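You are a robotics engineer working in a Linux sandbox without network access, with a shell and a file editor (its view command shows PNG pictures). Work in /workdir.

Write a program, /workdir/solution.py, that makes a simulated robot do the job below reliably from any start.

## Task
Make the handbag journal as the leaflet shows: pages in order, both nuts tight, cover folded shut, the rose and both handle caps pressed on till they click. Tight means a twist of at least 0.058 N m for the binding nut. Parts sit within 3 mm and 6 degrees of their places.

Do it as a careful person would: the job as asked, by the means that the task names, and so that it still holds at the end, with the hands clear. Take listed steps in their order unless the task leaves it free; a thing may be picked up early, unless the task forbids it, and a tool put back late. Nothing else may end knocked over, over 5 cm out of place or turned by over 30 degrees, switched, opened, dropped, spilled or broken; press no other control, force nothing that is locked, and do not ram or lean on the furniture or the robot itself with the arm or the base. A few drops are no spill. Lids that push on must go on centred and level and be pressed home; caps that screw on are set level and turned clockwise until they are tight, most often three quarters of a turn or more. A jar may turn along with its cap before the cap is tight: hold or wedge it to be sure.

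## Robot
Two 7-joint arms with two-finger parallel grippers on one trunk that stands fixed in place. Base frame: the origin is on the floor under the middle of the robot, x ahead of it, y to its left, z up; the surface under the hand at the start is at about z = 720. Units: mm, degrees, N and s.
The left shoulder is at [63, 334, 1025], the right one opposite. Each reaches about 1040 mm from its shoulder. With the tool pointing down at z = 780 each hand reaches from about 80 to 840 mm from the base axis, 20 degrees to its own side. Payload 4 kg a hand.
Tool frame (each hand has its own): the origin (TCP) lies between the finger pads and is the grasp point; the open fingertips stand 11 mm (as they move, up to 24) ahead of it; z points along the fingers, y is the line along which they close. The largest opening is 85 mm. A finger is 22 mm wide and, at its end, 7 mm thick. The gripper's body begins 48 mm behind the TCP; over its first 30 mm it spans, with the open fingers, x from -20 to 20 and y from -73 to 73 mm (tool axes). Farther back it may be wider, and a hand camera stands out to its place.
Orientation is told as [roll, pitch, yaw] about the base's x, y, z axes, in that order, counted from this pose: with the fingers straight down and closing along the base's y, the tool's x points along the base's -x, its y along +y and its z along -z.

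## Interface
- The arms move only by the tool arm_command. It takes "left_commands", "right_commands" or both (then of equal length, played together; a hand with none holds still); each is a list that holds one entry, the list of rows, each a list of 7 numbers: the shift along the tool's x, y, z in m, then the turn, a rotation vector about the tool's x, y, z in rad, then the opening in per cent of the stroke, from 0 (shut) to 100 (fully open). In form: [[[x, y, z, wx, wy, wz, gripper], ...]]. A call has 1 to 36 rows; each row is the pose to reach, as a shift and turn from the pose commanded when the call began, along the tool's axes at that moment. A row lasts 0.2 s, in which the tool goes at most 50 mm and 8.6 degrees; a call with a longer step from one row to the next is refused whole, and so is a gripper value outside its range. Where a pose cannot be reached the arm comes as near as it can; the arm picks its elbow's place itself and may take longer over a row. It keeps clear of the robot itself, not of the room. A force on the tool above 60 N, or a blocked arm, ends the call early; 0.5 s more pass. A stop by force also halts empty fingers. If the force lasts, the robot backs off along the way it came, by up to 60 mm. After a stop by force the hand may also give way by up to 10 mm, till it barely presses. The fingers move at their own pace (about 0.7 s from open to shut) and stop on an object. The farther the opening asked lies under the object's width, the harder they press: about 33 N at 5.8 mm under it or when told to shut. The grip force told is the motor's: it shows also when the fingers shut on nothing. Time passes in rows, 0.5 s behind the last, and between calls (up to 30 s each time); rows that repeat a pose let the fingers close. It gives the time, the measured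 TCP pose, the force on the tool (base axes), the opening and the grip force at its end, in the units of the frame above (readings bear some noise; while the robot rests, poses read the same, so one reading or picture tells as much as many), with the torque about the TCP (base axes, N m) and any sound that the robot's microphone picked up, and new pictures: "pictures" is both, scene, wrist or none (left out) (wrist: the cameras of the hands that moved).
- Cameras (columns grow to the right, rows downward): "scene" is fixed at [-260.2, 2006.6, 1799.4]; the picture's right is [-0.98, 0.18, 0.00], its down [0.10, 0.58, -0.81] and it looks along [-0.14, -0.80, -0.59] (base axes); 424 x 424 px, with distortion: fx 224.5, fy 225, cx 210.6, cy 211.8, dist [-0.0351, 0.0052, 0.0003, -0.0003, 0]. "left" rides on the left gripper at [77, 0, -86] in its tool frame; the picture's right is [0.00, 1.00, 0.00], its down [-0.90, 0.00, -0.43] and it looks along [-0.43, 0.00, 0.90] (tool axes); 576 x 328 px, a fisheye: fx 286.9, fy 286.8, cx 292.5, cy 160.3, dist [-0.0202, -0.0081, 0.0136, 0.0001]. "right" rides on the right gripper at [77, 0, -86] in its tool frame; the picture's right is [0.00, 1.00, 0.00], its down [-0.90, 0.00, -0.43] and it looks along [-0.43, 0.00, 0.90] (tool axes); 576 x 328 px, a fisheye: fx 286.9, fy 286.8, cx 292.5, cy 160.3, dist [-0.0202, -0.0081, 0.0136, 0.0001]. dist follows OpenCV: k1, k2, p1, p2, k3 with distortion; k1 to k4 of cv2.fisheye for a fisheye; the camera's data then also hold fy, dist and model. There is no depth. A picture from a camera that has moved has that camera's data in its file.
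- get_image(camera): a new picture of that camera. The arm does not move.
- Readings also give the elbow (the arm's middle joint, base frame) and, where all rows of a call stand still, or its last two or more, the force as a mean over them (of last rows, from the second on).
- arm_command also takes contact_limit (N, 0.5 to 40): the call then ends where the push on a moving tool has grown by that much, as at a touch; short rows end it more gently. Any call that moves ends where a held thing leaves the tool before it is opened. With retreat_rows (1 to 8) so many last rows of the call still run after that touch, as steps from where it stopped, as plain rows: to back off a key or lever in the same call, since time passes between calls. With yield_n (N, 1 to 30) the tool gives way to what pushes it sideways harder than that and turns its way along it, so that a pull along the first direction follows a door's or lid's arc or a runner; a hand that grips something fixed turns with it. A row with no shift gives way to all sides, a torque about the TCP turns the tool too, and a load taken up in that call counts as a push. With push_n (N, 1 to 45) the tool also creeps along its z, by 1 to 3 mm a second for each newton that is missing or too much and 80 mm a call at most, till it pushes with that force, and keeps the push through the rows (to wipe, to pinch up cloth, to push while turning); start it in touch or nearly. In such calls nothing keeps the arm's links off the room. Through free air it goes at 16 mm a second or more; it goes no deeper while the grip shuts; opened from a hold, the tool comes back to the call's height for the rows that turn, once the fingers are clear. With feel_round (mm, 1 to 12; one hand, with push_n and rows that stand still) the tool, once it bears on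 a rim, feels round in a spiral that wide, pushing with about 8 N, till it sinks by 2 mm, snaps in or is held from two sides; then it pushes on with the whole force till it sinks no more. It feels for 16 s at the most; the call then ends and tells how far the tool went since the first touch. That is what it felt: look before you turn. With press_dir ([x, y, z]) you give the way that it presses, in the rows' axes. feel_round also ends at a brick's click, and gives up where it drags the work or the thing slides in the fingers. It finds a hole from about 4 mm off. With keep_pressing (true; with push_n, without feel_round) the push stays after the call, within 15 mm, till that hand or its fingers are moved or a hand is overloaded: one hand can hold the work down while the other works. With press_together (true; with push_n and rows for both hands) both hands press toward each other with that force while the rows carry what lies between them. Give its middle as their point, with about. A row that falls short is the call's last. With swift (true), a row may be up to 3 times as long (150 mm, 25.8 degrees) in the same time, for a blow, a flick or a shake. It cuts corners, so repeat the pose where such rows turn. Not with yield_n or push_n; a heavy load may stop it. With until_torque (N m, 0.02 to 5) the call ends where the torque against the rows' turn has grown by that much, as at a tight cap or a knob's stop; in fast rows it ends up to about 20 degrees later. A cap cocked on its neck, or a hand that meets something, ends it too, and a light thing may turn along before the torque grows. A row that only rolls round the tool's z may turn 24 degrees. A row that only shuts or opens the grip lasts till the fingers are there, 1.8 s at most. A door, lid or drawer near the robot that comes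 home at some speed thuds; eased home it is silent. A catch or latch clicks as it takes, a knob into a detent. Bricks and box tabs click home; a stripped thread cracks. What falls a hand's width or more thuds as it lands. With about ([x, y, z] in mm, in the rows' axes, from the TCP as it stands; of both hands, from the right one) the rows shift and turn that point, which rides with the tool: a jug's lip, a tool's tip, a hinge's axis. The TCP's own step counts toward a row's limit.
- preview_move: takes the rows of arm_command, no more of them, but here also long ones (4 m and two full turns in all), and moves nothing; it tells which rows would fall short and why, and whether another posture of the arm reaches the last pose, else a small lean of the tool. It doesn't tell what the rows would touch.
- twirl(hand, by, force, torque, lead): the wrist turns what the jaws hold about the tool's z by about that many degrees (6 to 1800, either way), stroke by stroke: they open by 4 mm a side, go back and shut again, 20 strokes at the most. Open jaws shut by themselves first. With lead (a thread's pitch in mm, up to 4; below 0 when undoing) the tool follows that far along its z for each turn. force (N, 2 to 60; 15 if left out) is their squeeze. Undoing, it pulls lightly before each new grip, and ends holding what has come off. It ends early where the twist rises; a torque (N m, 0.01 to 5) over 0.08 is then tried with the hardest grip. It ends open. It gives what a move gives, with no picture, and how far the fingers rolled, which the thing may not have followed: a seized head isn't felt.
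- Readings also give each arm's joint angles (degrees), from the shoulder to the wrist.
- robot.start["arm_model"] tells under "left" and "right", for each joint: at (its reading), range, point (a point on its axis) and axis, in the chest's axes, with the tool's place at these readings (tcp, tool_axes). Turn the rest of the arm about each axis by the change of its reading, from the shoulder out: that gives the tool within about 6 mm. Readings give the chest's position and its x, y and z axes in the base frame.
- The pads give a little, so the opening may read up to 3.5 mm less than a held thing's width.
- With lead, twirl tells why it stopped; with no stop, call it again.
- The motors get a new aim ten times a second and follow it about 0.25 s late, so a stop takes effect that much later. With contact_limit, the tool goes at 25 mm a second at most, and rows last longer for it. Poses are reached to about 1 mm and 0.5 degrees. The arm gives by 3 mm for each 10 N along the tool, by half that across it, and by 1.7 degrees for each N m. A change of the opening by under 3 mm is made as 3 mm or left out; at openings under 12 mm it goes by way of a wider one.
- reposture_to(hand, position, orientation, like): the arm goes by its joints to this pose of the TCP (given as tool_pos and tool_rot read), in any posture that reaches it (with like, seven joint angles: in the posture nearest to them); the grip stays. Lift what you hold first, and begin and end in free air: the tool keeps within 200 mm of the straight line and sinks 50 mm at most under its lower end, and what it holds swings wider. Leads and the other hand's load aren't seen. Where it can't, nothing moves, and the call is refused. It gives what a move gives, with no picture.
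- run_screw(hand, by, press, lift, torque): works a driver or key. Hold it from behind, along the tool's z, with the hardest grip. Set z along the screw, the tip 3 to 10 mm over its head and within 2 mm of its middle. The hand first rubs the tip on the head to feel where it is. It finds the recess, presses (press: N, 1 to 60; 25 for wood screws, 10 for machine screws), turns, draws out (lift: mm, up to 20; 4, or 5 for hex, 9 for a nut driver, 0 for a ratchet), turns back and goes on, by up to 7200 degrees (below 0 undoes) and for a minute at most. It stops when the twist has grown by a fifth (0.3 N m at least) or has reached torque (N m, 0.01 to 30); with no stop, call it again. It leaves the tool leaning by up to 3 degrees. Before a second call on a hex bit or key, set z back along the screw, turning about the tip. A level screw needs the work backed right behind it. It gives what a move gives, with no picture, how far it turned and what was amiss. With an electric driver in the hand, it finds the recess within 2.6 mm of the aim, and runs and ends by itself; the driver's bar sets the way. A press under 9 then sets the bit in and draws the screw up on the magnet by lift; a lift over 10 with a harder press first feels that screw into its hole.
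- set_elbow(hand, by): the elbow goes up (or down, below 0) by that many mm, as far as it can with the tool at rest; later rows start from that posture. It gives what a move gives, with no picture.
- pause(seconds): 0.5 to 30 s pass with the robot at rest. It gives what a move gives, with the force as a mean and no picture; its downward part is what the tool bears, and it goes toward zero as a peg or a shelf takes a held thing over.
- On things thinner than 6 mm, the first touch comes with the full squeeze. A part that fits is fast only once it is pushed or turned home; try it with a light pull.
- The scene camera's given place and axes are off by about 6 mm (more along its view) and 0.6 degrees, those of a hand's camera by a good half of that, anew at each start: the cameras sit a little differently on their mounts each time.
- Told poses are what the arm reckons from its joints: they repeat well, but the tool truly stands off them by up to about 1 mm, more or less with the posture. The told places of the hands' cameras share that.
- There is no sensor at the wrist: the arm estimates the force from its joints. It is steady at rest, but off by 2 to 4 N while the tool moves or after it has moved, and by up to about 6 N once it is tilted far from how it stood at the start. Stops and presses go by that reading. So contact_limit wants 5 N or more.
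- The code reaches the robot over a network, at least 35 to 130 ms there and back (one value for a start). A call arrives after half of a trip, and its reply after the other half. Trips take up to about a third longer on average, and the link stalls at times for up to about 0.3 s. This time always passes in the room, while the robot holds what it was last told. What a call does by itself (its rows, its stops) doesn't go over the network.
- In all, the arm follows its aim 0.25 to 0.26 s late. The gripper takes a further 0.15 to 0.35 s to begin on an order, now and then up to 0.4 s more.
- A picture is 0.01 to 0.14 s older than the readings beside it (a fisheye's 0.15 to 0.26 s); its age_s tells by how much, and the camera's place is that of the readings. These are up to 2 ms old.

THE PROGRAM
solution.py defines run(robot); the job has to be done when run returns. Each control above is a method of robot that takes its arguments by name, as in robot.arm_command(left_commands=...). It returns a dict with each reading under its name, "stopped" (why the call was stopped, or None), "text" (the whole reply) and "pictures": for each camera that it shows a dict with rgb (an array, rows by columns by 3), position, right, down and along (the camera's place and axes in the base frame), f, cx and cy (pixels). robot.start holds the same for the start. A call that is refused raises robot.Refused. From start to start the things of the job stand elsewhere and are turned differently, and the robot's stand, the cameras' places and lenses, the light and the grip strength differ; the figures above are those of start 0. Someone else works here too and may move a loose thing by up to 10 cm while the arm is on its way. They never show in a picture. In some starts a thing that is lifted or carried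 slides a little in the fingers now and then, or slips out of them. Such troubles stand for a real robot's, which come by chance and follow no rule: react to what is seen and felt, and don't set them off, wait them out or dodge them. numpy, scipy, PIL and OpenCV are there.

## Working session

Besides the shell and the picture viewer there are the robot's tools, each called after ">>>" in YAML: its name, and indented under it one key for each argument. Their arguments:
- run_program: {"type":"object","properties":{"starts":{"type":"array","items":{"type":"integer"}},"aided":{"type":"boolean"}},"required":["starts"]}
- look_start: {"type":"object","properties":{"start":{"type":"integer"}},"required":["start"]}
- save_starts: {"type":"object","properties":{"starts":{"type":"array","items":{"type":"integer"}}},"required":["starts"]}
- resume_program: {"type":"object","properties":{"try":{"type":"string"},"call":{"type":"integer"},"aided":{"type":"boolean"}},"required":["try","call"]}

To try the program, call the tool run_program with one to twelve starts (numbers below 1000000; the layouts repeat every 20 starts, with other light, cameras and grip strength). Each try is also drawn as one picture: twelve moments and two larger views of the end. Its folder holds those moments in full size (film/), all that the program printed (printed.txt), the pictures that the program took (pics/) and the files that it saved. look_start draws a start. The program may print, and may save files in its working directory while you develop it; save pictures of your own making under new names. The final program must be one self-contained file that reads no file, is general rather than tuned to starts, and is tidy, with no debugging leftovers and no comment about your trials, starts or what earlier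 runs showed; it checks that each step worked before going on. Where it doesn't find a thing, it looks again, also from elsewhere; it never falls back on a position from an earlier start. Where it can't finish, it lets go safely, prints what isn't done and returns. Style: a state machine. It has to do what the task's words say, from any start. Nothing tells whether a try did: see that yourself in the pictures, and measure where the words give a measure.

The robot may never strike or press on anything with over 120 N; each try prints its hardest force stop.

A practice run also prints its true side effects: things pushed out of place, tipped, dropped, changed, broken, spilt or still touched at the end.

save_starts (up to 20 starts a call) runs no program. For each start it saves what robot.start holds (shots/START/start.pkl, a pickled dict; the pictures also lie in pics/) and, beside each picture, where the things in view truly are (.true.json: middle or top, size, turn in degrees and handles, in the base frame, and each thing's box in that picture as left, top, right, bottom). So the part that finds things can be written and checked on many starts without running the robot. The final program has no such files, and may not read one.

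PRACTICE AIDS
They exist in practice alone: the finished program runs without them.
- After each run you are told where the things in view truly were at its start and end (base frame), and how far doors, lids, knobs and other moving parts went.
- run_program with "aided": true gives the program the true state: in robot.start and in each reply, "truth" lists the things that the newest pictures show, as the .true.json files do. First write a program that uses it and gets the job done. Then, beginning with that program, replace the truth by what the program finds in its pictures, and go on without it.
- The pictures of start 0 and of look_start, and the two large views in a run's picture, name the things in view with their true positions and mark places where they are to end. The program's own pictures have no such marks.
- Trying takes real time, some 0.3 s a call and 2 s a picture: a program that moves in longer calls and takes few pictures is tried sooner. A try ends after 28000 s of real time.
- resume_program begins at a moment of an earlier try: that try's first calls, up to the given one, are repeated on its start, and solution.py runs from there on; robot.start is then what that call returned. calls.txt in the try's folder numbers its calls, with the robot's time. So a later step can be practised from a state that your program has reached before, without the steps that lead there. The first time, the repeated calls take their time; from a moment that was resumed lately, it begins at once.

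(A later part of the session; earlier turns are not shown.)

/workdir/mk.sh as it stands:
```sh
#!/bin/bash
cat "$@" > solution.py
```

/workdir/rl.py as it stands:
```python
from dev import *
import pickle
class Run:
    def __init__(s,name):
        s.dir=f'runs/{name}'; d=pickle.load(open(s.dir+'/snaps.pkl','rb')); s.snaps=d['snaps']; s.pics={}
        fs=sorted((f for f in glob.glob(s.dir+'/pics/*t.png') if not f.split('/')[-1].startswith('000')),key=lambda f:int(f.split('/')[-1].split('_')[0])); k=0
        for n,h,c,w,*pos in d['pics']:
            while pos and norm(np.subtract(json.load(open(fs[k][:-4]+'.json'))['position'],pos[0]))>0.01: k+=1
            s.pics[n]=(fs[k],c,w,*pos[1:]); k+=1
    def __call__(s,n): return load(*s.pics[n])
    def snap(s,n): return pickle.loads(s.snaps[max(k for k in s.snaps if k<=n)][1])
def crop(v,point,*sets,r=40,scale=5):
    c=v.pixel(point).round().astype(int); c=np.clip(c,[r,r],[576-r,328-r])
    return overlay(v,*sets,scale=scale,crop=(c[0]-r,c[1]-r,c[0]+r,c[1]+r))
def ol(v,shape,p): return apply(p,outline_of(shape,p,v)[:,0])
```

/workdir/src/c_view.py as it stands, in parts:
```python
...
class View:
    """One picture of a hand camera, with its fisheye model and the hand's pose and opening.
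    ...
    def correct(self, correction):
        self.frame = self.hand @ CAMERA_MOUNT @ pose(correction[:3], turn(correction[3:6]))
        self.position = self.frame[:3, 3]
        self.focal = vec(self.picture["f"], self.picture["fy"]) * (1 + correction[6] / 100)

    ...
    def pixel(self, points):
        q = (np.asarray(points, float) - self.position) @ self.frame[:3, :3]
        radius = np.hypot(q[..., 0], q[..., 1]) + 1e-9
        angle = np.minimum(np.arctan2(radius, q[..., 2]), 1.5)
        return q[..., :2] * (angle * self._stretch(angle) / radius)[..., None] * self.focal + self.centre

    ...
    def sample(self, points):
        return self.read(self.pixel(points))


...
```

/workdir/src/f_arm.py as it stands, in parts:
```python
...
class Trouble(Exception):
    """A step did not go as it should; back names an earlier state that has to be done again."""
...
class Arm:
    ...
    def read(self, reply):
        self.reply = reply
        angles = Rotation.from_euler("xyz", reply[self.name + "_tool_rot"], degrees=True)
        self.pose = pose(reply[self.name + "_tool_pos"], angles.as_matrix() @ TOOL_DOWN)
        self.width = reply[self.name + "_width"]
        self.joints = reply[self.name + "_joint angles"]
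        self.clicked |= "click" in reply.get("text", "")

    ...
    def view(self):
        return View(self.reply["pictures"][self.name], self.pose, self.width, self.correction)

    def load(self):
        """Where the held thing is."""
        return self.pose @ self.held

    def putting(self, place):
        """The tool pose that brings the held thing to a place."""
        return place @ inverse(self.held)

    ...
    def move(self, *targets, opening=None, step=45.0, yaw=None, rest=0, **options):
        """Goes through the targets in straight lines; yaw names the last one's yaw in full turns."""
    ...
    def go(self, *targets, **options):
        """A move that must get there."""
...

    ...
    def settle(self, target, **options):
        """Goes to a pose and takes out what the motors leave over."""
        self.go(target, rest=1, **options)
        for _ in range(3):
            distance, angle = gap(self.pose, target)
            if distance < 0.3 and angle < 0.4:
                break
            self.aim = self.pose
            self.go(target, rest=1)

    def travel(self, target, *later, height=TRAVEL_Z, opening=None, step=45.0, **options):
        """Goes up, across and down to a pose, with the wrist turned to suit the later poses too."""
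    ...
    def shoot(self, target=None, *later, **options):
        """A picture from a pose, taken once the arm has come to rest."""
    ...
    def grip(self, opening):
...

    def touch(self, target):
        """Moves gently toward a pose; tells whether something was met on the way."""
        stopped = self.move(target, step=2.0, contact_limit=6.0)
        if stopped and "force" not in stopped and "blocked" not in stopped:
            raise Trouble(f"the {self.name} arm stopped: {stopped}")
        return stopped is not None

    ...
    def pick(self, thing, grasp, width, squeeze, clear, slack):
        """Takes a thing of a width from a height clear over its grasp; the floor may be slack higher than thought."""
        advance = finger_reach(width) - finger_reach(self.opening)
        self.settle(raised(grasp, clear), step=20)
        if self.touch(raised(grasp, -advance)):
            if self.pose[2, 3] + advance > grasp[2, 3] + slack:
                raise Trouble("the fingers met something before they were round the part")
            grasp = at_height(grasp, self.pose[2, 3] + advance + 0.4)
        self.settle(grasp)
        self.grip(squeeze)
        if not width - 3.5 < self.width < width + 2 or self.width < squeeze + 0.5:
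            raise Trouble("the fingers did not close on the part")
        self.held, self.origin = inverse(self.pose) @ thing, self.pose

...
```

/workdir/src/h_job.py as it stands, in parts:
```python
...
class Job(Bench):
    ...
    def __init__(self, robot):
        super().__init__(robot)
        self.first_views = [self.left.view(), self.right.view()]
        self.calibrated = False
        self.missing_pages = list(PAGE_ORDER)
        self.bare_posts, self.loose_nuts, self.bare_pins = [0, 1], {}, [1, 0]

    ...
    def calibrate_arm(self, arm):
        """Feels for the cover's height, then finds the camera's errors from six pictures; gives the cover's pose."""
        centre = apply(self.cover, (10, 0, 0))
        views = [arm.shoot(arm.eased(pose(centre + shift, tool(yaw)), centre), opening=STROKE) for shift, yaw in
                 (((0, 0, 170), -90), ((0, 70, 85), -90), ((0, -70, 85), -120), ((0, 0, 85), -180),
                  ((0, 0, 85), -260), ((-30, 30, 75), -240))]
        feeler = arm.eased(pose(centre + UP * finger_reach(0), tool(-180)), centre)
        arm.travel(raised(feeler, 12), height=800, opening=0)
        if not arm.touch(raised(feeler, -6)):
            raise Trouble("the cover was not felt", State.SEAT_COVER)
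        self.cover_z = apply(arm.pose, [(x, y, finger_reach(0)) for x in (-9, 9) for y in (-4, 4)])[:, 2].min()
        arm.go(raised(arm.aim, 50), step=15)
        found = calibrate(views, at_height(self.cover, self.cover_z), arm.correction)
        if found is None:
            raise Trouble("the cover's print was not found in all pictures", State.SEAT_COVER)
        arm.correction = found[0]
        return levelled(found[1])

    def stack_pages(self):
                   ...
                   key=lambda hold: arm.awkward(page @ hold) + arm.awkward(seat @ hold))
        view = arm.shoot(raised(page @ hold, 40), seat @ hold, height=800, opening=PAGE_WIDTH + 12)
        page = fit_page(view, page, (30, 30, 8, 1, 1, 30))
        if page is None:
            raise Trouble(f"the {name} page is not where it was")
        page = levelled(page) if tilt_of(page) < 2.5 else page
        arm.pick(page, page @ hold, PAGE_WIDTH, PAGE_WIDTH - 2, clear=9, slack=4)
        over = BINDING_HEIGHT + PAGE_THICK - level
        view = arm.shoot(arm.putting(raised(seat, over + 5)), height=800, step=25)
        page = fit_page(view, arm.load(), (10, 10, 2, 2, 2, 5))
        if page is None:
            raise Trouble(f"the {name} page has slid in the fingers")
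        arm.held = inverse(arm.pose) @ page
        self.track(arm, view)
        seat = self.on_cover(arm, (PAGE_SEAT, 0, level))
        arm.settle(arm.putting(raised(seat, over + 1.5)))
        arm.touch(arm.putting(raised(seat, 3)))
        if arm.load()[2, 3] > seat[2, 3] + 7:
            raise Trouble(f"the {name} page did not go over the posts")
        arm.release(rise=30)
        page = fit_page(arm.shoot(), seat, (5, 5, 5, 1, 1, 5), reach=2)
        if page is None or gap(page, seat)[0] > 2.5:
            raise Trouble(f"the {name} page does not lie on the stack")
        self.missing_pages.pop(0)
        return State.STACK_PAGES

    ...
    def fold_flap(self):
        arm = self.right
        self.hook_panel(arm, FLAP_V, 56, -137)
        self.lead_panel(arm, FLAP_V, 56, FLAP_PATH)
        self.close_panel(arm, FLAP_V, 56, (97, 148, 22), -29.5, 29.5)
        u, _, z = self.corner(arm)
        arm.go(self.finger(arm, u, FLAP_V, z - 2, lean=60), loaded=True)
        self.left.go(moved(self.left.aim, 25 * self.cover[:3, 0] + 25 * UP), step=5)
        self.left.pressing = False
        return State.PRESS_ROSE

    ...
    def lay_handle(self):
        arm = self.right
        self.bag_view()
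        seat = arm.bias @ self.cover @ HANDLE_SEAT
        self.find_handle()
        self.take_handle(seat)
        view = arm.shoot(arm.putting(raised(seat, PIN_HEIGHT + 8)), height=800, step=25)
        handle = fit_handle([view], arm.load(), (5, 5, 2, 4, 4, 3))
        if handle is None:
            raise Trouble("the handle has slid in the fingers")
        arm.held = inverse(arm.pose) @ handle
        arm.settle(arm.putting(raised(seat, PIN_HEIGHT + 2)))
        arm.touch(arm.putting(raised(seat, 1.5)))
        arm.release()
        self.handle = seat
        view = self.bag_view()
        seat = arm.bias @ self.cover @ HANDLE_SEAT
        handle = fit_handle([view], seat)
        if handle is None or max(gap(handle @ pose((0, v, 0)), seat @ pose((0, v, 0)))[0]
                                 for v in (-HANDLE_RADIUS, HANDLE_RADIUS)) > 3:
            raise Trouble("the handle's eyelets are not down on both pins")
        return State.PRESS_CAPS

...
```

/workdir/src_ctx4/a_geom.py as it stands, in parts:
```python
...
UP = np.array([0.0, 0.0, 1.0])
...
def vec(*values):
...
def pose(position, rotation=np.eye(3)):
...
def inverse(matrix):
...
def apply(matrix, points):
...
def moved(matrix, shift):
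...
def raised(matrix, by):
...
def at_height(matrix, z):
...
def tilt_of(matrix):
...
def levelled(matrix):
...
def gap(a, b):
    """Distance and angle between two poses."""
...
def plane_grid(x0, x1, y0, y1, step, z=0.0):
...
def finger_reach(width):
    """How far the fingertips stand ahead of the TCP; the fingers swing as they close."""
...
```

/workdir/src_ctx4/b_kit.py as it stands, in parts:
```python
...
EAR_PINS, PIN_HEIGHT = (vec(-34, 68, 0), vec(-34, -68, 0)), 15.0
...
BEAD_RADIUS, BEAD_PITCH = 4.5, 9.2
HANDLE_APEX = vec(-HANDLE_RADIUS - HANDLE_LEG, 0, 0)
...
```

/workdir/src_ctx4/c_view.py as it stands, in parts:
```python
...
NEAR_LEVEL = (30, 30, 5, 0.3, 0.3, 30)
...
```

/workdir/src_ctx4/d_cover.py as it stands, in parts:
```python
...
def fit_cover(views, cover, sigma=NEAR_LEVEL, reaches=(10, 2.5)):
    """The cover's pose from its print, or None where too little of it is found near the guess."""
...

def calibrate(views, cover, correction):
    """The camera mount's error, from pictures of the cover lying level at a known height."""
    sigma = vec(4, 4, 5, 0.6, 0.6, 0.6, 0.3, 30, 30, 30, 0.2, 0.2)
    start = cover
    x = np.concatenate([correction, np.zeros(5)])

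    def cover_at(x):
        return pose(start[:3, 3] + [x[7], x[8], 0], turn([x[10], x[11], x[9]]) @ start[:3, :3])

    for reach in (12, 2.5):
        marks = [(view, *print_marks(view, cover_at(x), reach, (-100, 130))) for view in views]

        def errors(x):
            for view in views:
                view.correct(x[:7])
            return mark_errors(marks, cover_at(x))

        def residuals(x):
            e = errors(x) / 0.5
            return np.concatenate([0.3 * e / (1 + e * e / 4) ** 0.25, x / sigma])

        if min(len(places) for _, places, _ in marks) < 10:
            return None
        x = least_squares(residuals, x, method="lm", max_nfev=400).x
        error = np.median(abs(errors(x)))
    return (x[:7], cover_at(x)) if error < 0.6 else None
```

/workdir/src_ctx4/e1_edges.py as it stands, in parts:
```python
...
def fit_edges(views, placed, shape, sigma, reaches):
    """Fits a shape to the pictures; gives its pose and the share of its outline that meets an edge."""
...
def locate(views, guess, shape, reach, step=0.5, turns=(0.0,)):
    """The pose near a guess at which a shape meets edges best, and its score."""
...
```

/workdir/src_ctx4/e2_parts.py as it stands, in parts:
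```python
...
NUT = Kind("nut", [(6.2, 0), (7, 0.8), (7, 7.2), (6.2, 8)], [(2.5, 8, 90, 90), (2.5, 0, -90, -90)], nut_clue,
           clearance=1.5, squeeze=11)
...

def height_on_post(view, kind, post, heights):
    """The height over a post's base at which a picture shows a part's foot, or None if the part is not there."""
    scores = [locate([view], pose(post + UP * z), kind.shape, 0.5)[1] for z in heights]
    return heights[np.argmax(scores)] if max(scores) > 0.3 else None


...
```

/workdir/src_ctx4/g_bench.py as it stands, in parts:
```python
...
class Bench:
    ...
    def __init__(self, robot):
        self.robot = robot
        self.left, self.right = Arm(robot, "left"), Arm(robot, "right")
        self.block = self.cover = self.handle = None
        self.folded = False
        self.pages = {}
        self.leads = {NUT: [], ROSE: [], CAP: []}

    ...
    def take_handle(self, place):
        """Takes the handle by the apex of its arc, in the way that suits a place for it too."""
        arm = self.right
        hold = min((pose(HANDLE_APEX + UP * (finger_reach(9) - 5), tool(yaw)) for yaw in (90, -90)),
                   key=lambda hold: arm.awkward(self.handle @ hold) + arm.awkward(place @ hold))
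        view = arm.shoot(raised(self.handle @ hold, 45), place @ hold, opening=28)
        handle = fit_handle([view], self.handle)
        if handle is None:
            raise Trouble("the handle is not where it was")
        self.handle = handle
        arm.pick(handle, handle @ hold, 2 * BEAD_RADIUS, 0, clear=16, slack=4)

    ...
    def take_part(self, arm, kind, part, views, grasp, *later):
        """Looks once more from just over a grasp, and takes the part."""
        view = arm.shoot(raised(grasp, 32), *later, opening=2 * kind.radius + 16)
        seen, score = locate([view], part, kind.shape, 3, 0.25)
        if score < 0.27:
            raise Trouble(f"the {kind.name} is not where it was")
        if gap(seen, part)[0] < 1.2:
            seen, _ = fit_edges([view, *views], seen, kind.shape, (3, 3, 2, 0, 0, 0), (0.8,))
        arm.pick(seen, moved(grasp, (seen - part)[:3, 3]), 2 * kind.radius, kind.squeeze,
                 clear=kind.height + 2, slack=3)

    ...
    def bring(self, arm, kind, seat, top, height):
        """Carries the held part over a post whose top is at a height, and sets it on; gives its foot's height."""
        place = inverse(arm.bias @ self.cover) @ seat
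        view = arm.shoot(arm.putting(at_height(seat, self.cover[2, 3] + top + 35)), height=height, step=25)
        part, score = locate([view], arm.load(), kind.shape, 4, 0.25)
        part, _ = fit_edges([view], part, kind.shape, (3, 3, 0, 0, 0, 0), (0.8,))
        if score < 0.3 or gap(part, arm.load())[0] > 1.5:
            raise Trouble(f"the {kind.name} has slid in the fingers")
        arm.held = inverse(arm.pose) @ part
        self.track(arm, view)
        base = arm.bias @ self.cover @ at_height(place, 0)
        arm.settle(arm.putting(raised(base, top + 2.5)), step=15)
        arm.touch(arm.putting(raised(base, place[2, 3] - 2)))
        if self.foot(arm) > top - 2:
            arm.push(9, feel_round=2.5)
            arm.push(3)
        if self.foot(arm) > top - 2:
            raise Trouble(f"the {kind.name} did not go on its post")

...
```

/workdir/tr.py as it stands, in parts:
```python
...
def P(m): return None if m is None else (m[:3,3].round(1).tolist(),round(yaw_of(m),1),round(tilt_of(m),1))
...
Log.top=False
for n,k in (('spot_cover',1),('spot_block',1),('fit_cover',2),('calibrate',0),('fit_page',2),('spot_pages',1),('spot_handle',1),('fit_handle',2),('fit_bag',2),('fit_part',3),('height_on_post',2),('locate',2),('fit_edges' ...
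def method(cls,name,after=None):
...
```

View /workdir/view/a.png

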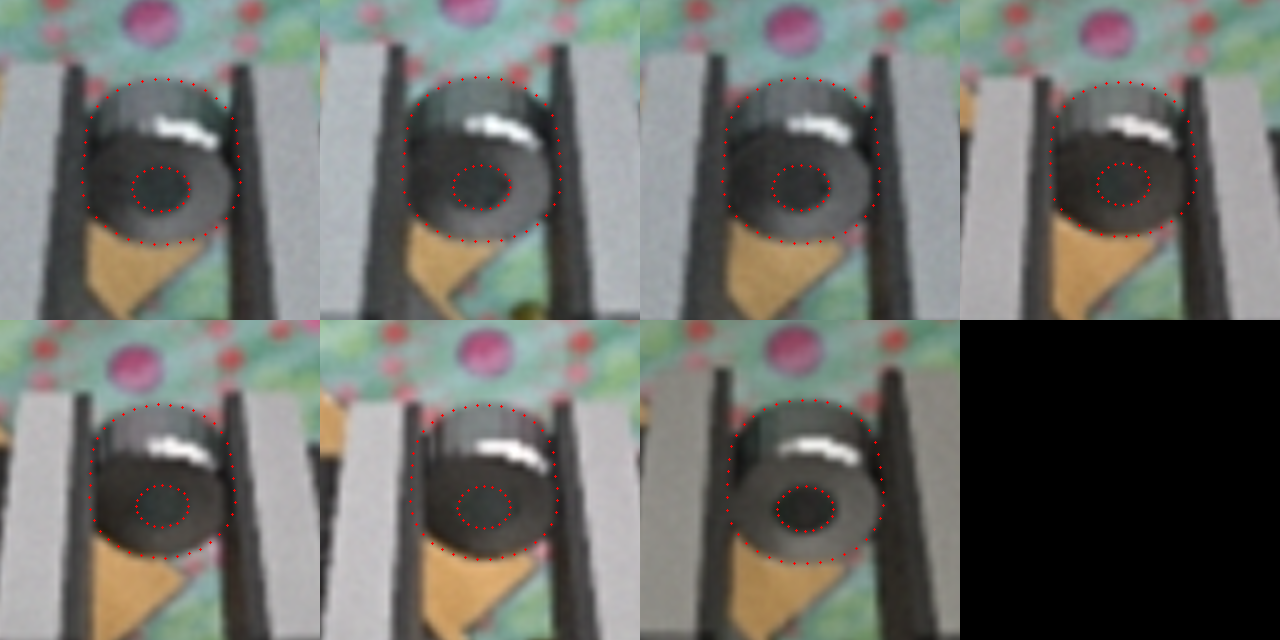

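```bash
cd /workdir && python - <<'E'
def sub(f,*pairs):
    s=open(f).read()
    for a,b in pairs:
        assert s.count(a)==1,(f,a,s.count(a))
        s=s.replace(a,b)
    open(f,'w').write(s)
open('sub.py','w').write('''def sub(f,*pairs):
    s=open(f).read()
    for a,b in pairs:
        assert s.count(a)==1,(f,a,s.count(a))
        s=s.replace(a,b)
    open(f,'w').write(s)
''')
sub('src/d_cover.py',
('''def calibrate(views, cover, correction):
    """The camera mount's error, from pictures of the cover lying level at a known height."""
''','''SEAM = vec(11, 0, 4)


def seam_column(view):
    """The pixel column of the dark seam between the shut fingers' pads."""
    points = apply(view.hand, SEAM + plane_grid(-10, 10, -11, 11, 0.1)[..., ::-1])
    light = ndimage.gaussian_filter1d(view.sample(points)[0].sum((0, 2)), 3)
    cell = 30 + np.argmax(np.minimum(light[:-60], light[60:]) - light[30:-30])
    return view.pixel(points[100, cell])[0]


def calibrate(views, shut, cover, correction):
    """The camera mount's error, from pictures of the cover at a known height and one of the shut fingers."""
'''),
('''    start = cover
''','''    start, seam = cover, seam_column(shut)
'''),
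('''            return np.concatenate([0.3 * e / (1 + e * e / 4) ** 0.25, x / sigma])
''','''            shut.correct(x[:7])
            aside = shut.pixel(apply(shut.hand, SEAM))[0] - seam
            return np.concatenate([0.3 * e / (1 + e * e / 4) ** 0.25, x / sigma, [aside / 0.1]])
'''))
sub('src/e2_parts.py',
('''def height_on_post(''','''def fit_held(view, kind, part):
    """A held part's pose near a guess, or None. The pads centre it, but it may sit anywhere along them."""
    across = view.hand[:3, 1]

    def centred(guess):
        return moved(guess, across * np.dot(view.hand[:3, 3] - guess[:3, 3], across))

    guesses = [moved(centred(part), np.cross(across, UP) * shift) for shift in np.arange(-4, 4.1, 0.25)]
    part = max(guesses, key=lambda guess: locate([view], guess, kind.shape, 0, 0.25)[1])
    part, met = fit_edges([view], part, kind.shape, (1, 1, 0, 0, 0, 0), (0.6,))
    return centred(part) if met > 0.6 else None


def height_on_post('''))
sub('src/f_arm.py',
('''        """Goes to a pose and takes out what the motors leave over."""
        self.go(target, rest=1, **options)
        for _ in range(3):
            distance, angle = gap(self.pose, target)
            if distance < 0.3 and angle < 0.4:
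                break
            self.aim = self.pose
            self.go(target, rest=1)
''','''        """Goes to a pose, so that the next move takes out what the motors leave over."""
        self.go(target, rest=1, **options)
        self.aim = self.pose
'''),
('''    def touch(self, target):
        """Moves gently toward a pose; tells whether something was met on the way."""
        stopped = self.move(target, step=2.0, contact_limit=6.0)
''','''    def touch(self, *targets):
        """Moves gently through some poses; tells whether something was met on the way."""
        stopped = self.move(*targets, step=2.0, contact_limit=6.0)
'''),
('''        advance = finger_reach(width) - finger_reach(self.opening)
        self.settle(raised(grasp, clear), step=20)
        if self.touch(raised(grasp, -advance)):
            if self.pose[2, 3] + advance > grasp[2, 3] + slack:
                raise Trouble("the fingers met something before they were round the part")
            grasp = at_height(grasp, self.pose[2, 3] + advance + 0.4)
        self.settle(grasp)
        self.grip(squeeze)
''','''        advance = finger_reach(width) - finger_reach(self.opening)
        self.settle(raised(grasp, clear + 3), step=20)
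        if self.touch(raised(grasp, clear), grasp):
            if self.pose[2, 3] > grasp[2, 3] + slack:
                raise Trouble("the fingers met something before they were round the part")
            self.go(raised(self.aim, advance + 0.8))
        self.grip(squeeze)
'''))
sub('src/h_job.py',
('''        arm.travel(raised(feeler, 12), height=800, opening=0)
        if not''','''        shut = arm.shoot(raised(feeler, 12), height=800, opening=0)
        if not'''),
("calibrate(views, at_height","calibrate(views, shut, at_height"),
('''        arm.settle(arm.putting(raised(seat, over + 1.5)))
        arm.touch(arm.putting(raised(seat, 3)))
''','''        arm.settle(arm.putting(raised(seat, over + 4)))
        arm.touch(*(arm.putting(raised(seat, height)) for height in (over + 1.5, 3)))
'''),
("arm.putting(raised(seat, over + 5)), height=800","arm.putting(raised(seat, over + 8)), height=800"),
('''        arm.settle(arm.putting(raised(seat, PIN_HEIGHT + 2)))
        arm.touch(arm.putting(raised(seat, 1.5)))
''','''        arm.settle(arm.putting(raised(seat, PIN_HEIGHT + 4)))
        arm.touch(*(arm.putting(raised(seat, height)) for height in (PIN_HEIGHT + 1.5, 1.5)))
'''))
sub('src/g_bench.py',
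('''        part, score = locate([view], arm.load(), kind.shape, 4, 0.25)
        part, _ = fit_edges([view], part, kind.shape, (3, 3, 0, 0, 0, 0), (0.8,))
        if score < 0.3 or gap(part, arm.load())[0] > 1.5:
''','''        part = fit_held(view, kind, arm.load())
        if part is None or abs(np.dot((part - arm.load())[:3, 3], arm.pose[:3, 0])) > 1.5:
'''),
('''        arm.settle(arm.putting(raised(base, top + 2.5)), step=15)
        arm.touch(arm.putting(raised(base, place[2, 3] - 2)))
''','''        arm.settle(arm.putting(raised(base, top + 5)), step=15)
        arm.touch(*(arm.putting(raised(base, height)) for height in (top + 2, place[2, 3] - 2)))
'''),
('''                 clear=kind.height + 2, slack=3)''','''                 clear=kind.height + 2, slack=3 if tilt_of(part) < 10 else 7)'''),
('''        view = arm.shoot(raised(self.handle @ hold, 45), place @ hold, opening=28)''','''        view = arm.shoot(raised(self.handle @ hold, 45), place @ hold, opening=28 + doubt)'''),
('''        arm = self.right
        hold = min((pose(HANDLE_APEX''','''        arm, doubt = self.right, 0 if self.calibrated else 9
        hold = min((pose(HANDLE_APEX'''),
('''        arm.pick(handle, handle @ hold, 2 * BEAD_RADIUS, 0, clear=16, slack=4)''','''        arm.pick(handle, raised(handle @ hold, -doubt), 2 * BEAD_RADIUS, 0, clear=16 + 2 * doubt, slack=4 + 2 * doubt)'''),
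('''        self.folded = False
''','''        self.calibrated = self.folded = False
'''))
sub('src/h_job.py',("        self.calibrated = False\n",""))
sub('tr.py',("('locate',2),","('locate',2),('fit_held',3),"))
E
cat > t1.py <<'E'
from rl import *
for s in (6,4,13):
    cover,out,st=pickle.load(open(f'runs/021_start{s}/cal.pkl','rb'))
    for h in('right','left'):
        rows=[o for o in out if o[0]==h]
        views=[View(o[3],o[1],0.,np.zeros(7)) for o in rows]
        t=time.time();f=calibrate(views[:6],views[-1],at_height(levelled(cover),735.6),np.zeros(7))
        for v in views: v.correct(f[0])
        d=np.array([(fit_cover([v],f[1],NEAR_LEVEL)-f[1])[:3,3] for v in views])
        print(s,h,f[0].round(2),P(f[1]),d.std(0),[round(seam_column(v)-v.pixel(apply(v.hand,SEAM))[0],1) for v in views[:5]],round(time.time()-t,1))
for s,ns,ps in ((6,(52,79,105),((477.6,87.9,792.1),(476.2,86.7,792.0),(477.6,88.6,792.3))),(18,(93,120,174),((610.3,42.7,793.2),(612.6,42.6,791.2),(610.2,42.6,792.4))),(16,(58,),((564.7,83,791.3),))):
    R=Run(f'019_start{s}')
    for n,p in zip(ns,ps):
        v=R(n); t=time.time(); f=fit_held(v,NUT,pose(p)); print(apply(inverse(v.hand),f[:3,3]).round(2),time.time()-t)
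E
python t1.py
```

```text
6 right [-1.58  0.18 -4.63 -0.43  0.79  0.01  0.02] ([511.94, 48.79, 735.6], 89.92, 0.05) [0.18 0.11 0.42] [np.float64(-0.7), np.float64(-0.7), np.float64(0.0), np.float64(-0.7), np.float64(-0.2)] 3.1
6 left [ 0.27  0.25  2.56  0.06 -0.24 -0.24 -0.  ] ([512.11, 49.18, 735.6], 90.04, 0.16) [0.18 0.14 0.19] [np.float64(0.5), np.float64(0.8), np.float64(1.1), np.float64(1.1), np.float64(0.5)] 2.8
4 right [ 1.37 -1.32  3.81  0.03 -0.36  0.06 -0.02] ([553.7, 59.91, 735.6], 89.28, 0.06) [0.1  0.12 0.13] [np.float64(0.0), np.float64(0.8), np.float64(-0.0), np.float64(-0.0), np.float64(0.8)] 2.8
4 left [-1.25  0.87  3.62 -0.36  0.26  0.28  0.02] ([553.94, 59.41, 735.6], 89.1, 0.05) [0.14 0.12 0.32] [np.float64(0.0), np.float64(0.0), np.float64(-0.0), np.float64(-0.8), np.float64(-0.0)] 2.7
13 right [ 0.61  3.29  1.03 -0.01  0.17  0.45 -0.01] ([500.71, 94.45, 735.6], 91.63, 0.1) [0.23 0.21 0.17] [np.float64(0.3), np.float64(0.3), np.float64(0.3), np.float64(-0.0), np.float64(-0.5)] 2.6
13 left [ 1.88  0.87 -3.11 -0.41 -0.32 -0.21 -0.01] ([500.75, 94.49, 735.6], 91.61, 0.03) [0.15 0.19 0.15] [np.float64(1.0), np.float64(1.0), np.float64(1.0), np.float64(0.5), np.float64(0.5)] 2.8
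[-0.23  0.   25.68] 0.13240551948547363
[-1.67 -0.   24.92] 0.12273955345153809
[-1.46  0.   25.92] 0.12768054008483887
[ 0.52  0.   25.24] 0.12752294540405273
[-0.48  0.   25.55] 0.13249540328979492
[ 1.16  0.   24.85] 0.1391897201538086
[-1.45 -0.   25.06] 0.12781476974487305
```

```bash
cd /workdir && sed -i 's/gaussian_filter1d(view.sample(points)\[0\].sum((0, 2)), 3)/gaussian_filter1d(view.sample(points)[0].sum((0, 2)), 7)/' src/d_cover.py && python t1.py | head -6 | sed 's/np.float64//g'; cat > opt.py <<'E'

import os
print(os.getcwd())
SKIP=("STACK_PAGES","TIGHTEN_NUTS","FOLD_FRONT","FOLD_FLAP")
E
./mk.sh src/[a-z]*.py tr.py opt.py
```

```text
6 right [-1.58  0.18 -4.63 -0.43  0.79  0.01  0.02] ([511.94, 48.79, 735.6], 89.92, 0.05) [0.18 0.11 0.42] [(-0.7), (-1.0), (0.0), (-0.7), (-0.5)] 2.8
6 left [ 0.27  0.25  2.56  0.06 -0.24 -0.24 -0.  ] ([512.11, 49.18, 735.6], 90.04, 0.16) [0.18 0.14 0.19] [(0.5), (0.5), (1.1), (1.1), (0.5)] 2.7
4 right [ 1.19 -1.33  3.82  0.03 -0.31  0.08 -0.03] ([553.71, 59.91, 735.6], 89.28, 0.04) [0.11 0.12 0.12] [(-0.3), (0.8), (-0.3), (-0.3), (0.8)] 2.7
4 left [-1.25  0.87  3.62 -0.36  0.26  0.28  0.02] ([553.94, 59.41, 735.6], 89.1, 0.05) [0.14 0.12 0.32] [(0.0), (0.0), (-0.0), (-0.8), (-0.0)] 2.8
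13 right [ 0.61  3.29  1.03 -0.01  0.17  0.45 -0.01] ([500.71, 94.45, 735.6], 91.63, 0.1) [0.23 0.21 0.17] [(0.3), (0.3), (0.3), (-0.0), (-0.5)] 2.7
13 left [ 1.88  0.87 -3.11 -0.41 -0.32 -0.21 -0.01] ([500.75, 94.49, 735.6], 91.61, 0.03) [0.15 0.19 0.15] [(0.8), (1.0), (1.0), (0.5), (0.5)] 2.9
```

>>> run_program:
  starts: [6,11,18,13]

```text
start 6: the program ran to its end; ended at 373 s after 190 calls; force stops 0; side effects: none; picture: runs/022_start6/film.png
truly, at the start (base frame, mm): journal cover middle [512.0, 49.0, 753.0], turned -90.0 degrees; board page middle [347.0, 70.0, 735.0], turned -90.0 degrees; board page middle [347.0, -115.0, 735.0], turned -90.0 degrees; board page middle [347.0, 255.0, 735.0], turned -90.0 degrees; board page middle [347.0, -22.0, 735.0], turned -90.0 degrees; board page middle [347.0, 163.0, 735.0], turned -90.0 degrees; bead handle middle [492.0, -233.0, 738.0], turned -90.0 degrees; binding nut middle [339.0, 335.0, 730.0], turned 73.0 degrees; binding nut middle [590.0, 316.0, 730.0], turned -96.0 degrees; rose button middle [308.0, 392.0, 732.0], turned 0.0 degrees; handle cap middle [263.0, -363.0, 726.0], turned -38.0 degrees; handle cap middle [294.0, -292.0, 732.0], turned 83.0 degrees; journal cover flap middle [512.0, -58.0, 735.0], turned to -0.0 degrees (shut 90.0, open 0.0); journal cover top strip middle [512.0, -16.0, 735.0], turned to -0.0 degrees (shut 90.0, open 0.0); journal cover front panel middle [512.0, 172.0, 735.0], turned to -0.0 degrees (shut 90.0, open 0.0); handle rest middle [492.0, -246.0, 730.0], turned -90.0 degrees
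truly, at the end (base frame, mm): journal cover middle [514.0, 50.0, 753.0], turned -90.0 degrees; board page middle [347.0, 70.0, 735.0], turned -90.0 degrees; board page middle [347.0, -115.0, 735.0], turned -90.0 degrees; board page middle [347.0, 255.0, 735.0], turned -90.0 degrees; board page middle [347.0, -22.0, 735.0], turned -90.0 degrees; board page middle [347.0, 163.0, 735.0], turned -90.0 degrees; bead handle middle [492.0, -233.0, 738.0], turned -90.0 degrees; binding nut middle [590.0, 316.0, 730.0], turned -96.0 degrees; handle cap middle [263.0, -363.0, 726.0], turned -38.0 degrees; handle cap middle [294.0, -292.0, 732.0], turned 83.0 degrees; handle rest middle [492.0, -246.0, 730.0], turned -90.0 degrees; journal cover front panel middle [514.0, 173.0, 735.0], turned to -1.3 degrees (shut 90.0, open 0.0)
truly, parts that move: journal cover flap turns from 90 (shut) to 0 (open) degrees: -0 at the start, -0 to -0 on the way, -0 at the end; journal cover top strip turns from 90 (shut) to 0 (open) degrees: -0 at the start, -0 to -0 on the way, 0 at the end; journal cover front panel turns from 90 (shut) to 0 (open) degrees: -0 at the start, -3.7 to -0 on the way, -1.3 at the end; journal cover spine turns from 90 (shut) to 0 (open) degrees: 0 at the start, 0 to 0.9 on the way, 0.9 at the end
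/workdir/runs/022_start6
SURVEY@0 SEAT_COVE@2 CALIBRATE@3 SEAT_COVE@30 CALIBRATE@31 SET_NUTS@31 SET_NUTS@52 Trouble while setting the nuts on their posts: the fingers did not close on the part
SET_NUTS@104 Trouble while setting the nuts on their posts: the fingers did not close on the part
SET_NUTS@118 Trouble while setting the nuts on their posts: the fingers did not close on the part
SET_NUTS@132 Trouble while setting the nuts on their posts: the fingers met something before they were round the part
SET_NUTS@151 Trouble while setting the nuts on their posts: the fingers did not close on the part
SET_NUTS@165 Trouble while setting the nuts on their posts: the fingers did not close on the part
Not done: setting the nuts on their posts, tightening the nuts, making room to fold, folding the front panel, folding the flap, pressing the rose on, laying the handle on its pins, pressing the caps on
end 190 373.0 real 315

start 11: the program ran to its end; ended at 781 s after 370 calls; force stops 0; side effects: none; picture: runs/022_start11/film.png
truly, at the start (base frame, mm): journal cover middle [552.0, 64.0, 749.0], turned 71.0 degrees; board page middle [386.0, -105.0, 735.0], turned -88.0 degrees; board page middle [392.0, -290.0, 735.0], turned -88.0 degrees; board page middle [381.0, 80.0, 735.0], turned -88.0 degrees; board page middle [389.0, -197.0, 735.0], turned -88.0 degrees; board page middle [384.0, -12.0, 735.0], turned -88.0 degrees; bead handle middle [545.0, -259.0, 736.0], turned 145.0 degrees; binding nut middle [478.0, 222.0, 730.0], turned 143.0 degrees; binding nut middle [592.0, 230.0, 730.0], turned -149.0 degrees; rose button middle [377.0, 251.0, 732.0], turned 136.0 degrees; handle cap middle [357.0, -437.0, 732.0], turned -165.0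 degrees; handle cap middle [314.0, -392.0, 726.0], turned -94.0 degrees; pressing block middle [551.0, -104.0, 730.0], turned -88.0 degrees; journal cover front panel middle [511.0, -53.0, 738.0], turned to -0.5 degrees (shut 90.0, open 0.0); project board middle [481.0, -102.0, 723.0], turned -88.0 degrees; journal cover spine middle [531.0, 3.0, 735.0], turned to 0.0 degrees (shut 90.0, open 0.0)
truly, at the end (base frame, mm): journal cover middle [549.0, -89.0, 753.0], turned -91.0 degrees; board page middle [387.0, -105.0, 735.0], turned -88.0 degrees; board page middle [393.0, -290.0, 735.0], turned -88.0 degrees; board page middle [382.0, 79.0, 735.0], turned -88.0 degrees; board page middle [390.0, -198.0, 735.0], turned -88.0 degrees; board page middle [385.0, -13.0, 735.0], turned -88.0 degrees; bead handle middle [552.0, -412.0, 736.0], turned 148.0 degrees; binding nut middle [515.0, -49.0, 759.0], turned 172.0 degrees; binding nut middle [585.0, -51.0, 759.0], turned -99.0 degrees; rose button middle [480.0, 215.0, 732.0], turned 170.0 degrees; handle cap middle [358.0, -437.0, 732.0], turned -165.0 degrees; handle cap middle [314.0, -392.0, 726.0], turned -94.0 degrees; handle rest middle [541.0, -417.0, 730.0], turned -88.0 degrees; journal cover flap middle [547.0, -196.0, 735.0], turned to 0.8 degrees (shut 90.0, open 0.0); journal cover top strip middle [548.0, -154.0, 735.0], turned to 0.3 degrees (shut 90.0, open 0.0); page rest middle [387.0, -109.0, 730.0], turned -88.0 degrees
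truly, parts that move: journal cover front panel turns from 90 (shut) to 0 (open) degrees: -0.5 at the start, -0.5 to -0.2 on the way, -0.2 at the end; journal cover spine turns from 90 (shut) to 0 (open) degrees: 0 at the start, 0 to 0.2 on the way, 0.1 at the end; journal cover flap turns from 90 (shut) to 0 (open) degrees: 1.3 at the start, 0.8 to 1.3 on the way, 0.8 at the end; journal cover top strip turns from 90 (shut) to 0 (open) degrees: 2.8 at the start, 0.3 to 2.8 on the way, 0.3 at the end
/workdir/runs/022_start11
SURVEY@0 SEAT_COVE@4 SEAT_COVE@19 SEAT_COVE@37 CALIBRATE@39 SEAT_COVE@66 CALIBRATE@67 SET_NUTS@67 SET_NUTS@101 SET_NUTS@122 MAKE_ROOM@122 PRESS_ROS@132 Trouble while pressing the rose on: the rose did not click
PRESS_ROS@159 Trouble while pressing the rose on: the rose did not click
PRESS_ROS@186 Trouble while pressing the rose on: the rose did not click
PRESS_ROS@213 Trouble while pressing the rose on: the rose did not click
PRESS_ROS@240 Trouble while pressing the rose on: the rose did not click
PRESS_ROS@339 Trouble while pressing the rose on: the rose did not click
Not done: pressing the rose on, laying the handle on its pins, pressing the caps on
end 370 780.5 real 787

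start 18: the program ran to its end; ended at 590 s after 266 calls; force stops 0; side effects: none; picture: runs/022_start18/film.png
truly, at the start (base frame, mm): journal cover middle [635.0, 137.0, 753.0], turned 108.0 degrees; board page middle [480.0, 30.0, 735.0], turned -90.0 degrees; board page middle [480.0, -155.0, 735.0], turned -90.0 degrees; board page middle [480.0, 215.0, 735.0], turned -90.0 degrees; board page middle [480.0, -63.0, 735.0], turned -90.0 degrees; board page middle [480.0, 122.0, 735.0], turned -90.0 degrees; bead handle middle [667.0, -220.0, 735.0], turned 136.0 degrees; binding nut middle [611.0, 369.0, 730.0], turned 34.0 degrees; binding nut middle [695.0, 314.0, 730.0], turned -58.0 degrees; rose button middle [515.0, 373.0, 732.0], turned -138.0 degrees; handle cap middle [540.0, -217.0, 732.0], turned 176.0 degrees; handle cap middle [513.0, -370.0, 726.0], turned -175.0 degrees; journal cover flap middle [602.0, 239.0, 734.0], turned to -0.0 degrees (shut 90.0, open 0.0); journal cover top strip middle [615.0, 199.0, 735.0], turned to -0.1 degrees (shut 90.0, open 0.0); page rest middle [480.0, 26.0, 730.0], turned -90.0 degrees; handle rest middle [625.0, -286.0, 730.0], turned -90.0 degrees
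truly, at the end (base frame, mm): journal cover middle [454.0, 272.0, 752.0], turned -159.0 degrees; board page middle [480.0, 30.0, 735.0], turned -90.0 degrees; board page middle [480.0, -155.0, 735.0], turned -90.0 degrees; board page middle [485.0, 218.0, 736.0], turned -87.0 degrees; board page middle [480.0, -63.0, 735.0], turned -90.0 degrees; board page middle [480.0, 122.0, 735.0], turned -90.0 degrees; bead handle middle [666.0, -273.0, 736.0], turned 137.0 degrees; rose button middle [434.0, 266.0, 769.0], turned -135.0 degrees; handle cap middle [540.0, -217.0, 732.0], turned 176.0 degrees; handle cap middle [513.0, -370.0, 726.0], turned -175.0 degrees; journal cover spine middle [514.0, 293.0, 733.0], turned to 1.0 degrees (shut 90.0, open 0.0); journal cover front panel middle [570.0, 314.0, 732.0], turned to 0.2 degrees (shut 90.0, open 0.0); journal cover top strip middle [394.0, 248.0, 736.0], turned to -1.0 degrees (shut 90.0, open 0.0); journal cover flap middle [354.0, 233.0, 736.0], turned to -0.5 degrees (shut 90.0, open 0.0); handle rest middle [625.0, -286.0, 730.0], turned -90.0 degrees
truly, parts that move: journal cover flap turns from 90 (shut) to 0 (open) degrees: -0 at the start, -0.5 to -0 on the way, -0.5 at the end; journal cover top strip turns from 90 (shut) to 0 (open) degrees: -0.1 at the start, -1.2 to 0.8 on the way, -1 at the end; journal cover spine turns from 90 (shut) to 0 (open) degrees: -0.1 at the start, -0.1 to 1 on the way, 1 at the end; journal cover front panel turns from 90 (shut) to 0 (open) degrees: -0 at the start, -0.6 to 0.2 on the way, 0.2 at the end
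/workdir/runs/022_start18
SURVEY@0 SEAT_COVE@3 SEAT_COVE@19 CALIBRATE@21 SEAT_COVE@48 CALIBRATE@49 SET_NUTS@49 SET_NUTS@77 SET_NUTS@98 MAKE_ROOM@98 MAKE_ROOM@119 PRESS_ROS@129 Trouble while pressing the rose on: the rose did not click
PRESS_ROS@156 Trouble while pressing the rose on: the cover is not where it was
SEAT_COVE@204 Trouble while laying the cover on the block: the fingers did not close on the part
SEAT_COVE@214 Trouble while laying the cover on the block: the fingers did not close on the part
SEAT_COVE@224 Trouble while laying the cover on the block: the fingers did not close on the part
SEAT_COVE@234 Trouble while laying the cover on the block: the fingers did not close on the part
SEAT_COVE@244 Trouble while laying the cover on the block: the fingers did not close on the part
SEAT_COVE@254 Trouble while laying the cover on the block: the fingers did not close on the part
Not done: laying the cover on the block, measuring the cameras against the cover, stacking the pages, setting the nuts on their posts, tightening the nuts, making room to fold, folding the front panel, folding the flap, pressing the rose on, laying the handle on its pins, pressing the caps on
end 266 590.2 real 552

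start 13: the program ran to its end; ended at 519 s after 259 calls; force stops 0; side effects: none; picture: runs/022_start13/film.png
truly, at the start (base frame, mm): journal cover middle [501.0, 95.0, 753.0], turned -88.0 degrees; board page middle [335.0, 111.0, 735.0], turned -88.0 degrees; board page middle [341.0, -74.0, 735.0], turned -88.0 degrees; board page middle [330.0, 295.0, 735.0], turned -88.0 degrees; board page middle [338.0, 18.0, 735.0], turned -88.0 degrees; board page middle [332.0, 203.0, 735.0], turned -88.0 degrees; bead handle middle [513.0, -286.0, 733.0], turned 55.0 degrees; binding nut middle [282.0, 381.0, 730.0], turned -58.0 degrees; binding nut middle [505.0, 471.0, 730.0], turned 74.0 degrees; rose button middle [312.0, 462.0, 732.0], turned -98.0 degrees; handle cap middle [289.0, -234.0, 732.0], turned 86.0 degrees; handle cap middle [320.0, -278.0, 732.0], turned 34.0 degrees; page rest middle [335.0, 107.0, 730.0], turned -88.0 degrees; journal cover flap middle [504.0, -12.0, 735.0], turned to -0.0 degrees (shut 90.0, open 0.0); journal cover top strip middle [503.0, 30.0, 735.0], turned to -0.0 degrees (shut 90.0, open 0.0); project board middle [430.0, 113.0, 723.0], turned -88.0 degrees
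truly, at the end (base frame, mm): journal cover middle [501.0, 94.0, 753.0], turned -88.0 degrees; board page middle [335.0, 111.0, 735.0], turned -88.0 degrees; board page middle [341.0, -74.0, 735.0], turned -88.0 degrees; board page middle [330.0, 295.0, 735.0], turned -88.0 degrees; board page middle [338.0, 18.0, 735.0], turned -88.0 degrees; board page middle [332.0, 203.0, 735.0], turned -88.0 degrees; bead handle middle [513.0, -286.0, 733.0], turned 55.0 degrees; binding nut middle [465.0, 132.0, 759.0], turned -4.0 degrees; binding nut middle [505.0, 471.0, 730.0], turned 74.0 degrees; handle cap middle [289.0, -234.0, 732.0], turned 86.0 degrees; handle cap middle [320.0, -278.0, 732.0], turned 34.0 degrees; journal cover front panel middle [497.0, 217.0, 735.0], turned to -1.3 degrees (shut 90.0, open 0.0); handle rest middle [490.0, -201.0, 730.0], turned -88.0 degrees; journal cover spine middle [499.0, 158.0, 735.0], turned to 0.9 degrees (shut 90.0, open 0.0); project board middle [430.0, 113.0, 723.0], turned -88.0 degrees
truly, parts that move: journal cover flap turns from 90 (shut) to 0 (open) degrees: -0 at the start, -0 to -0 on the way, -0 at the end; journal cover top strip turns from 90 (shut) to 0 (open) degrees: -0 at the start, -0 to 0.4 on the way, 0.3 at the end; journal cover front panel turns from 90 (shut) to 0 (open) degrees: -0 at the start, -3.5 to -0 on the way, -1.3 at the end; journal cover spine turns from 90 (shut) to 0 (open) degrees: 0 at the start, 0 to 1 on the way, 0.9 at the end
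/workdir/runs/022_start13
SURVEY@0 SEAT_COVE@2 CALIBRATE@3 SEAT_COVE@30 CALIBRATE@31 SET_NUTS@31 Trouble while setting the nuts on their posts: the nut is not where it was
SET_NUTS@42 SET_NUTS@78 Trouble while setting the nuts on their posts: the nut is not where it was
SET_NUTS@139 Trouble while setting the nuts on their posts: the nut is not where it was
SET_NUTS@155 Trouble while setting the nuts on their posts: the fingers did not close on the part
SET_NUTS@219 Trouble while setting the nuts on their posts: the nut has slid in the fingers
SET_NUTS@242 Trouble while setting the nuts on their posts: the fingers did not close on the part
Not done: setting the nuts on their posts, tightening the nuts, making room to fold, folding the front panel, folding the flap, pressing the rose on, laying the handle on its pins, pressing the caps on
end 259 519.4 real 395
```

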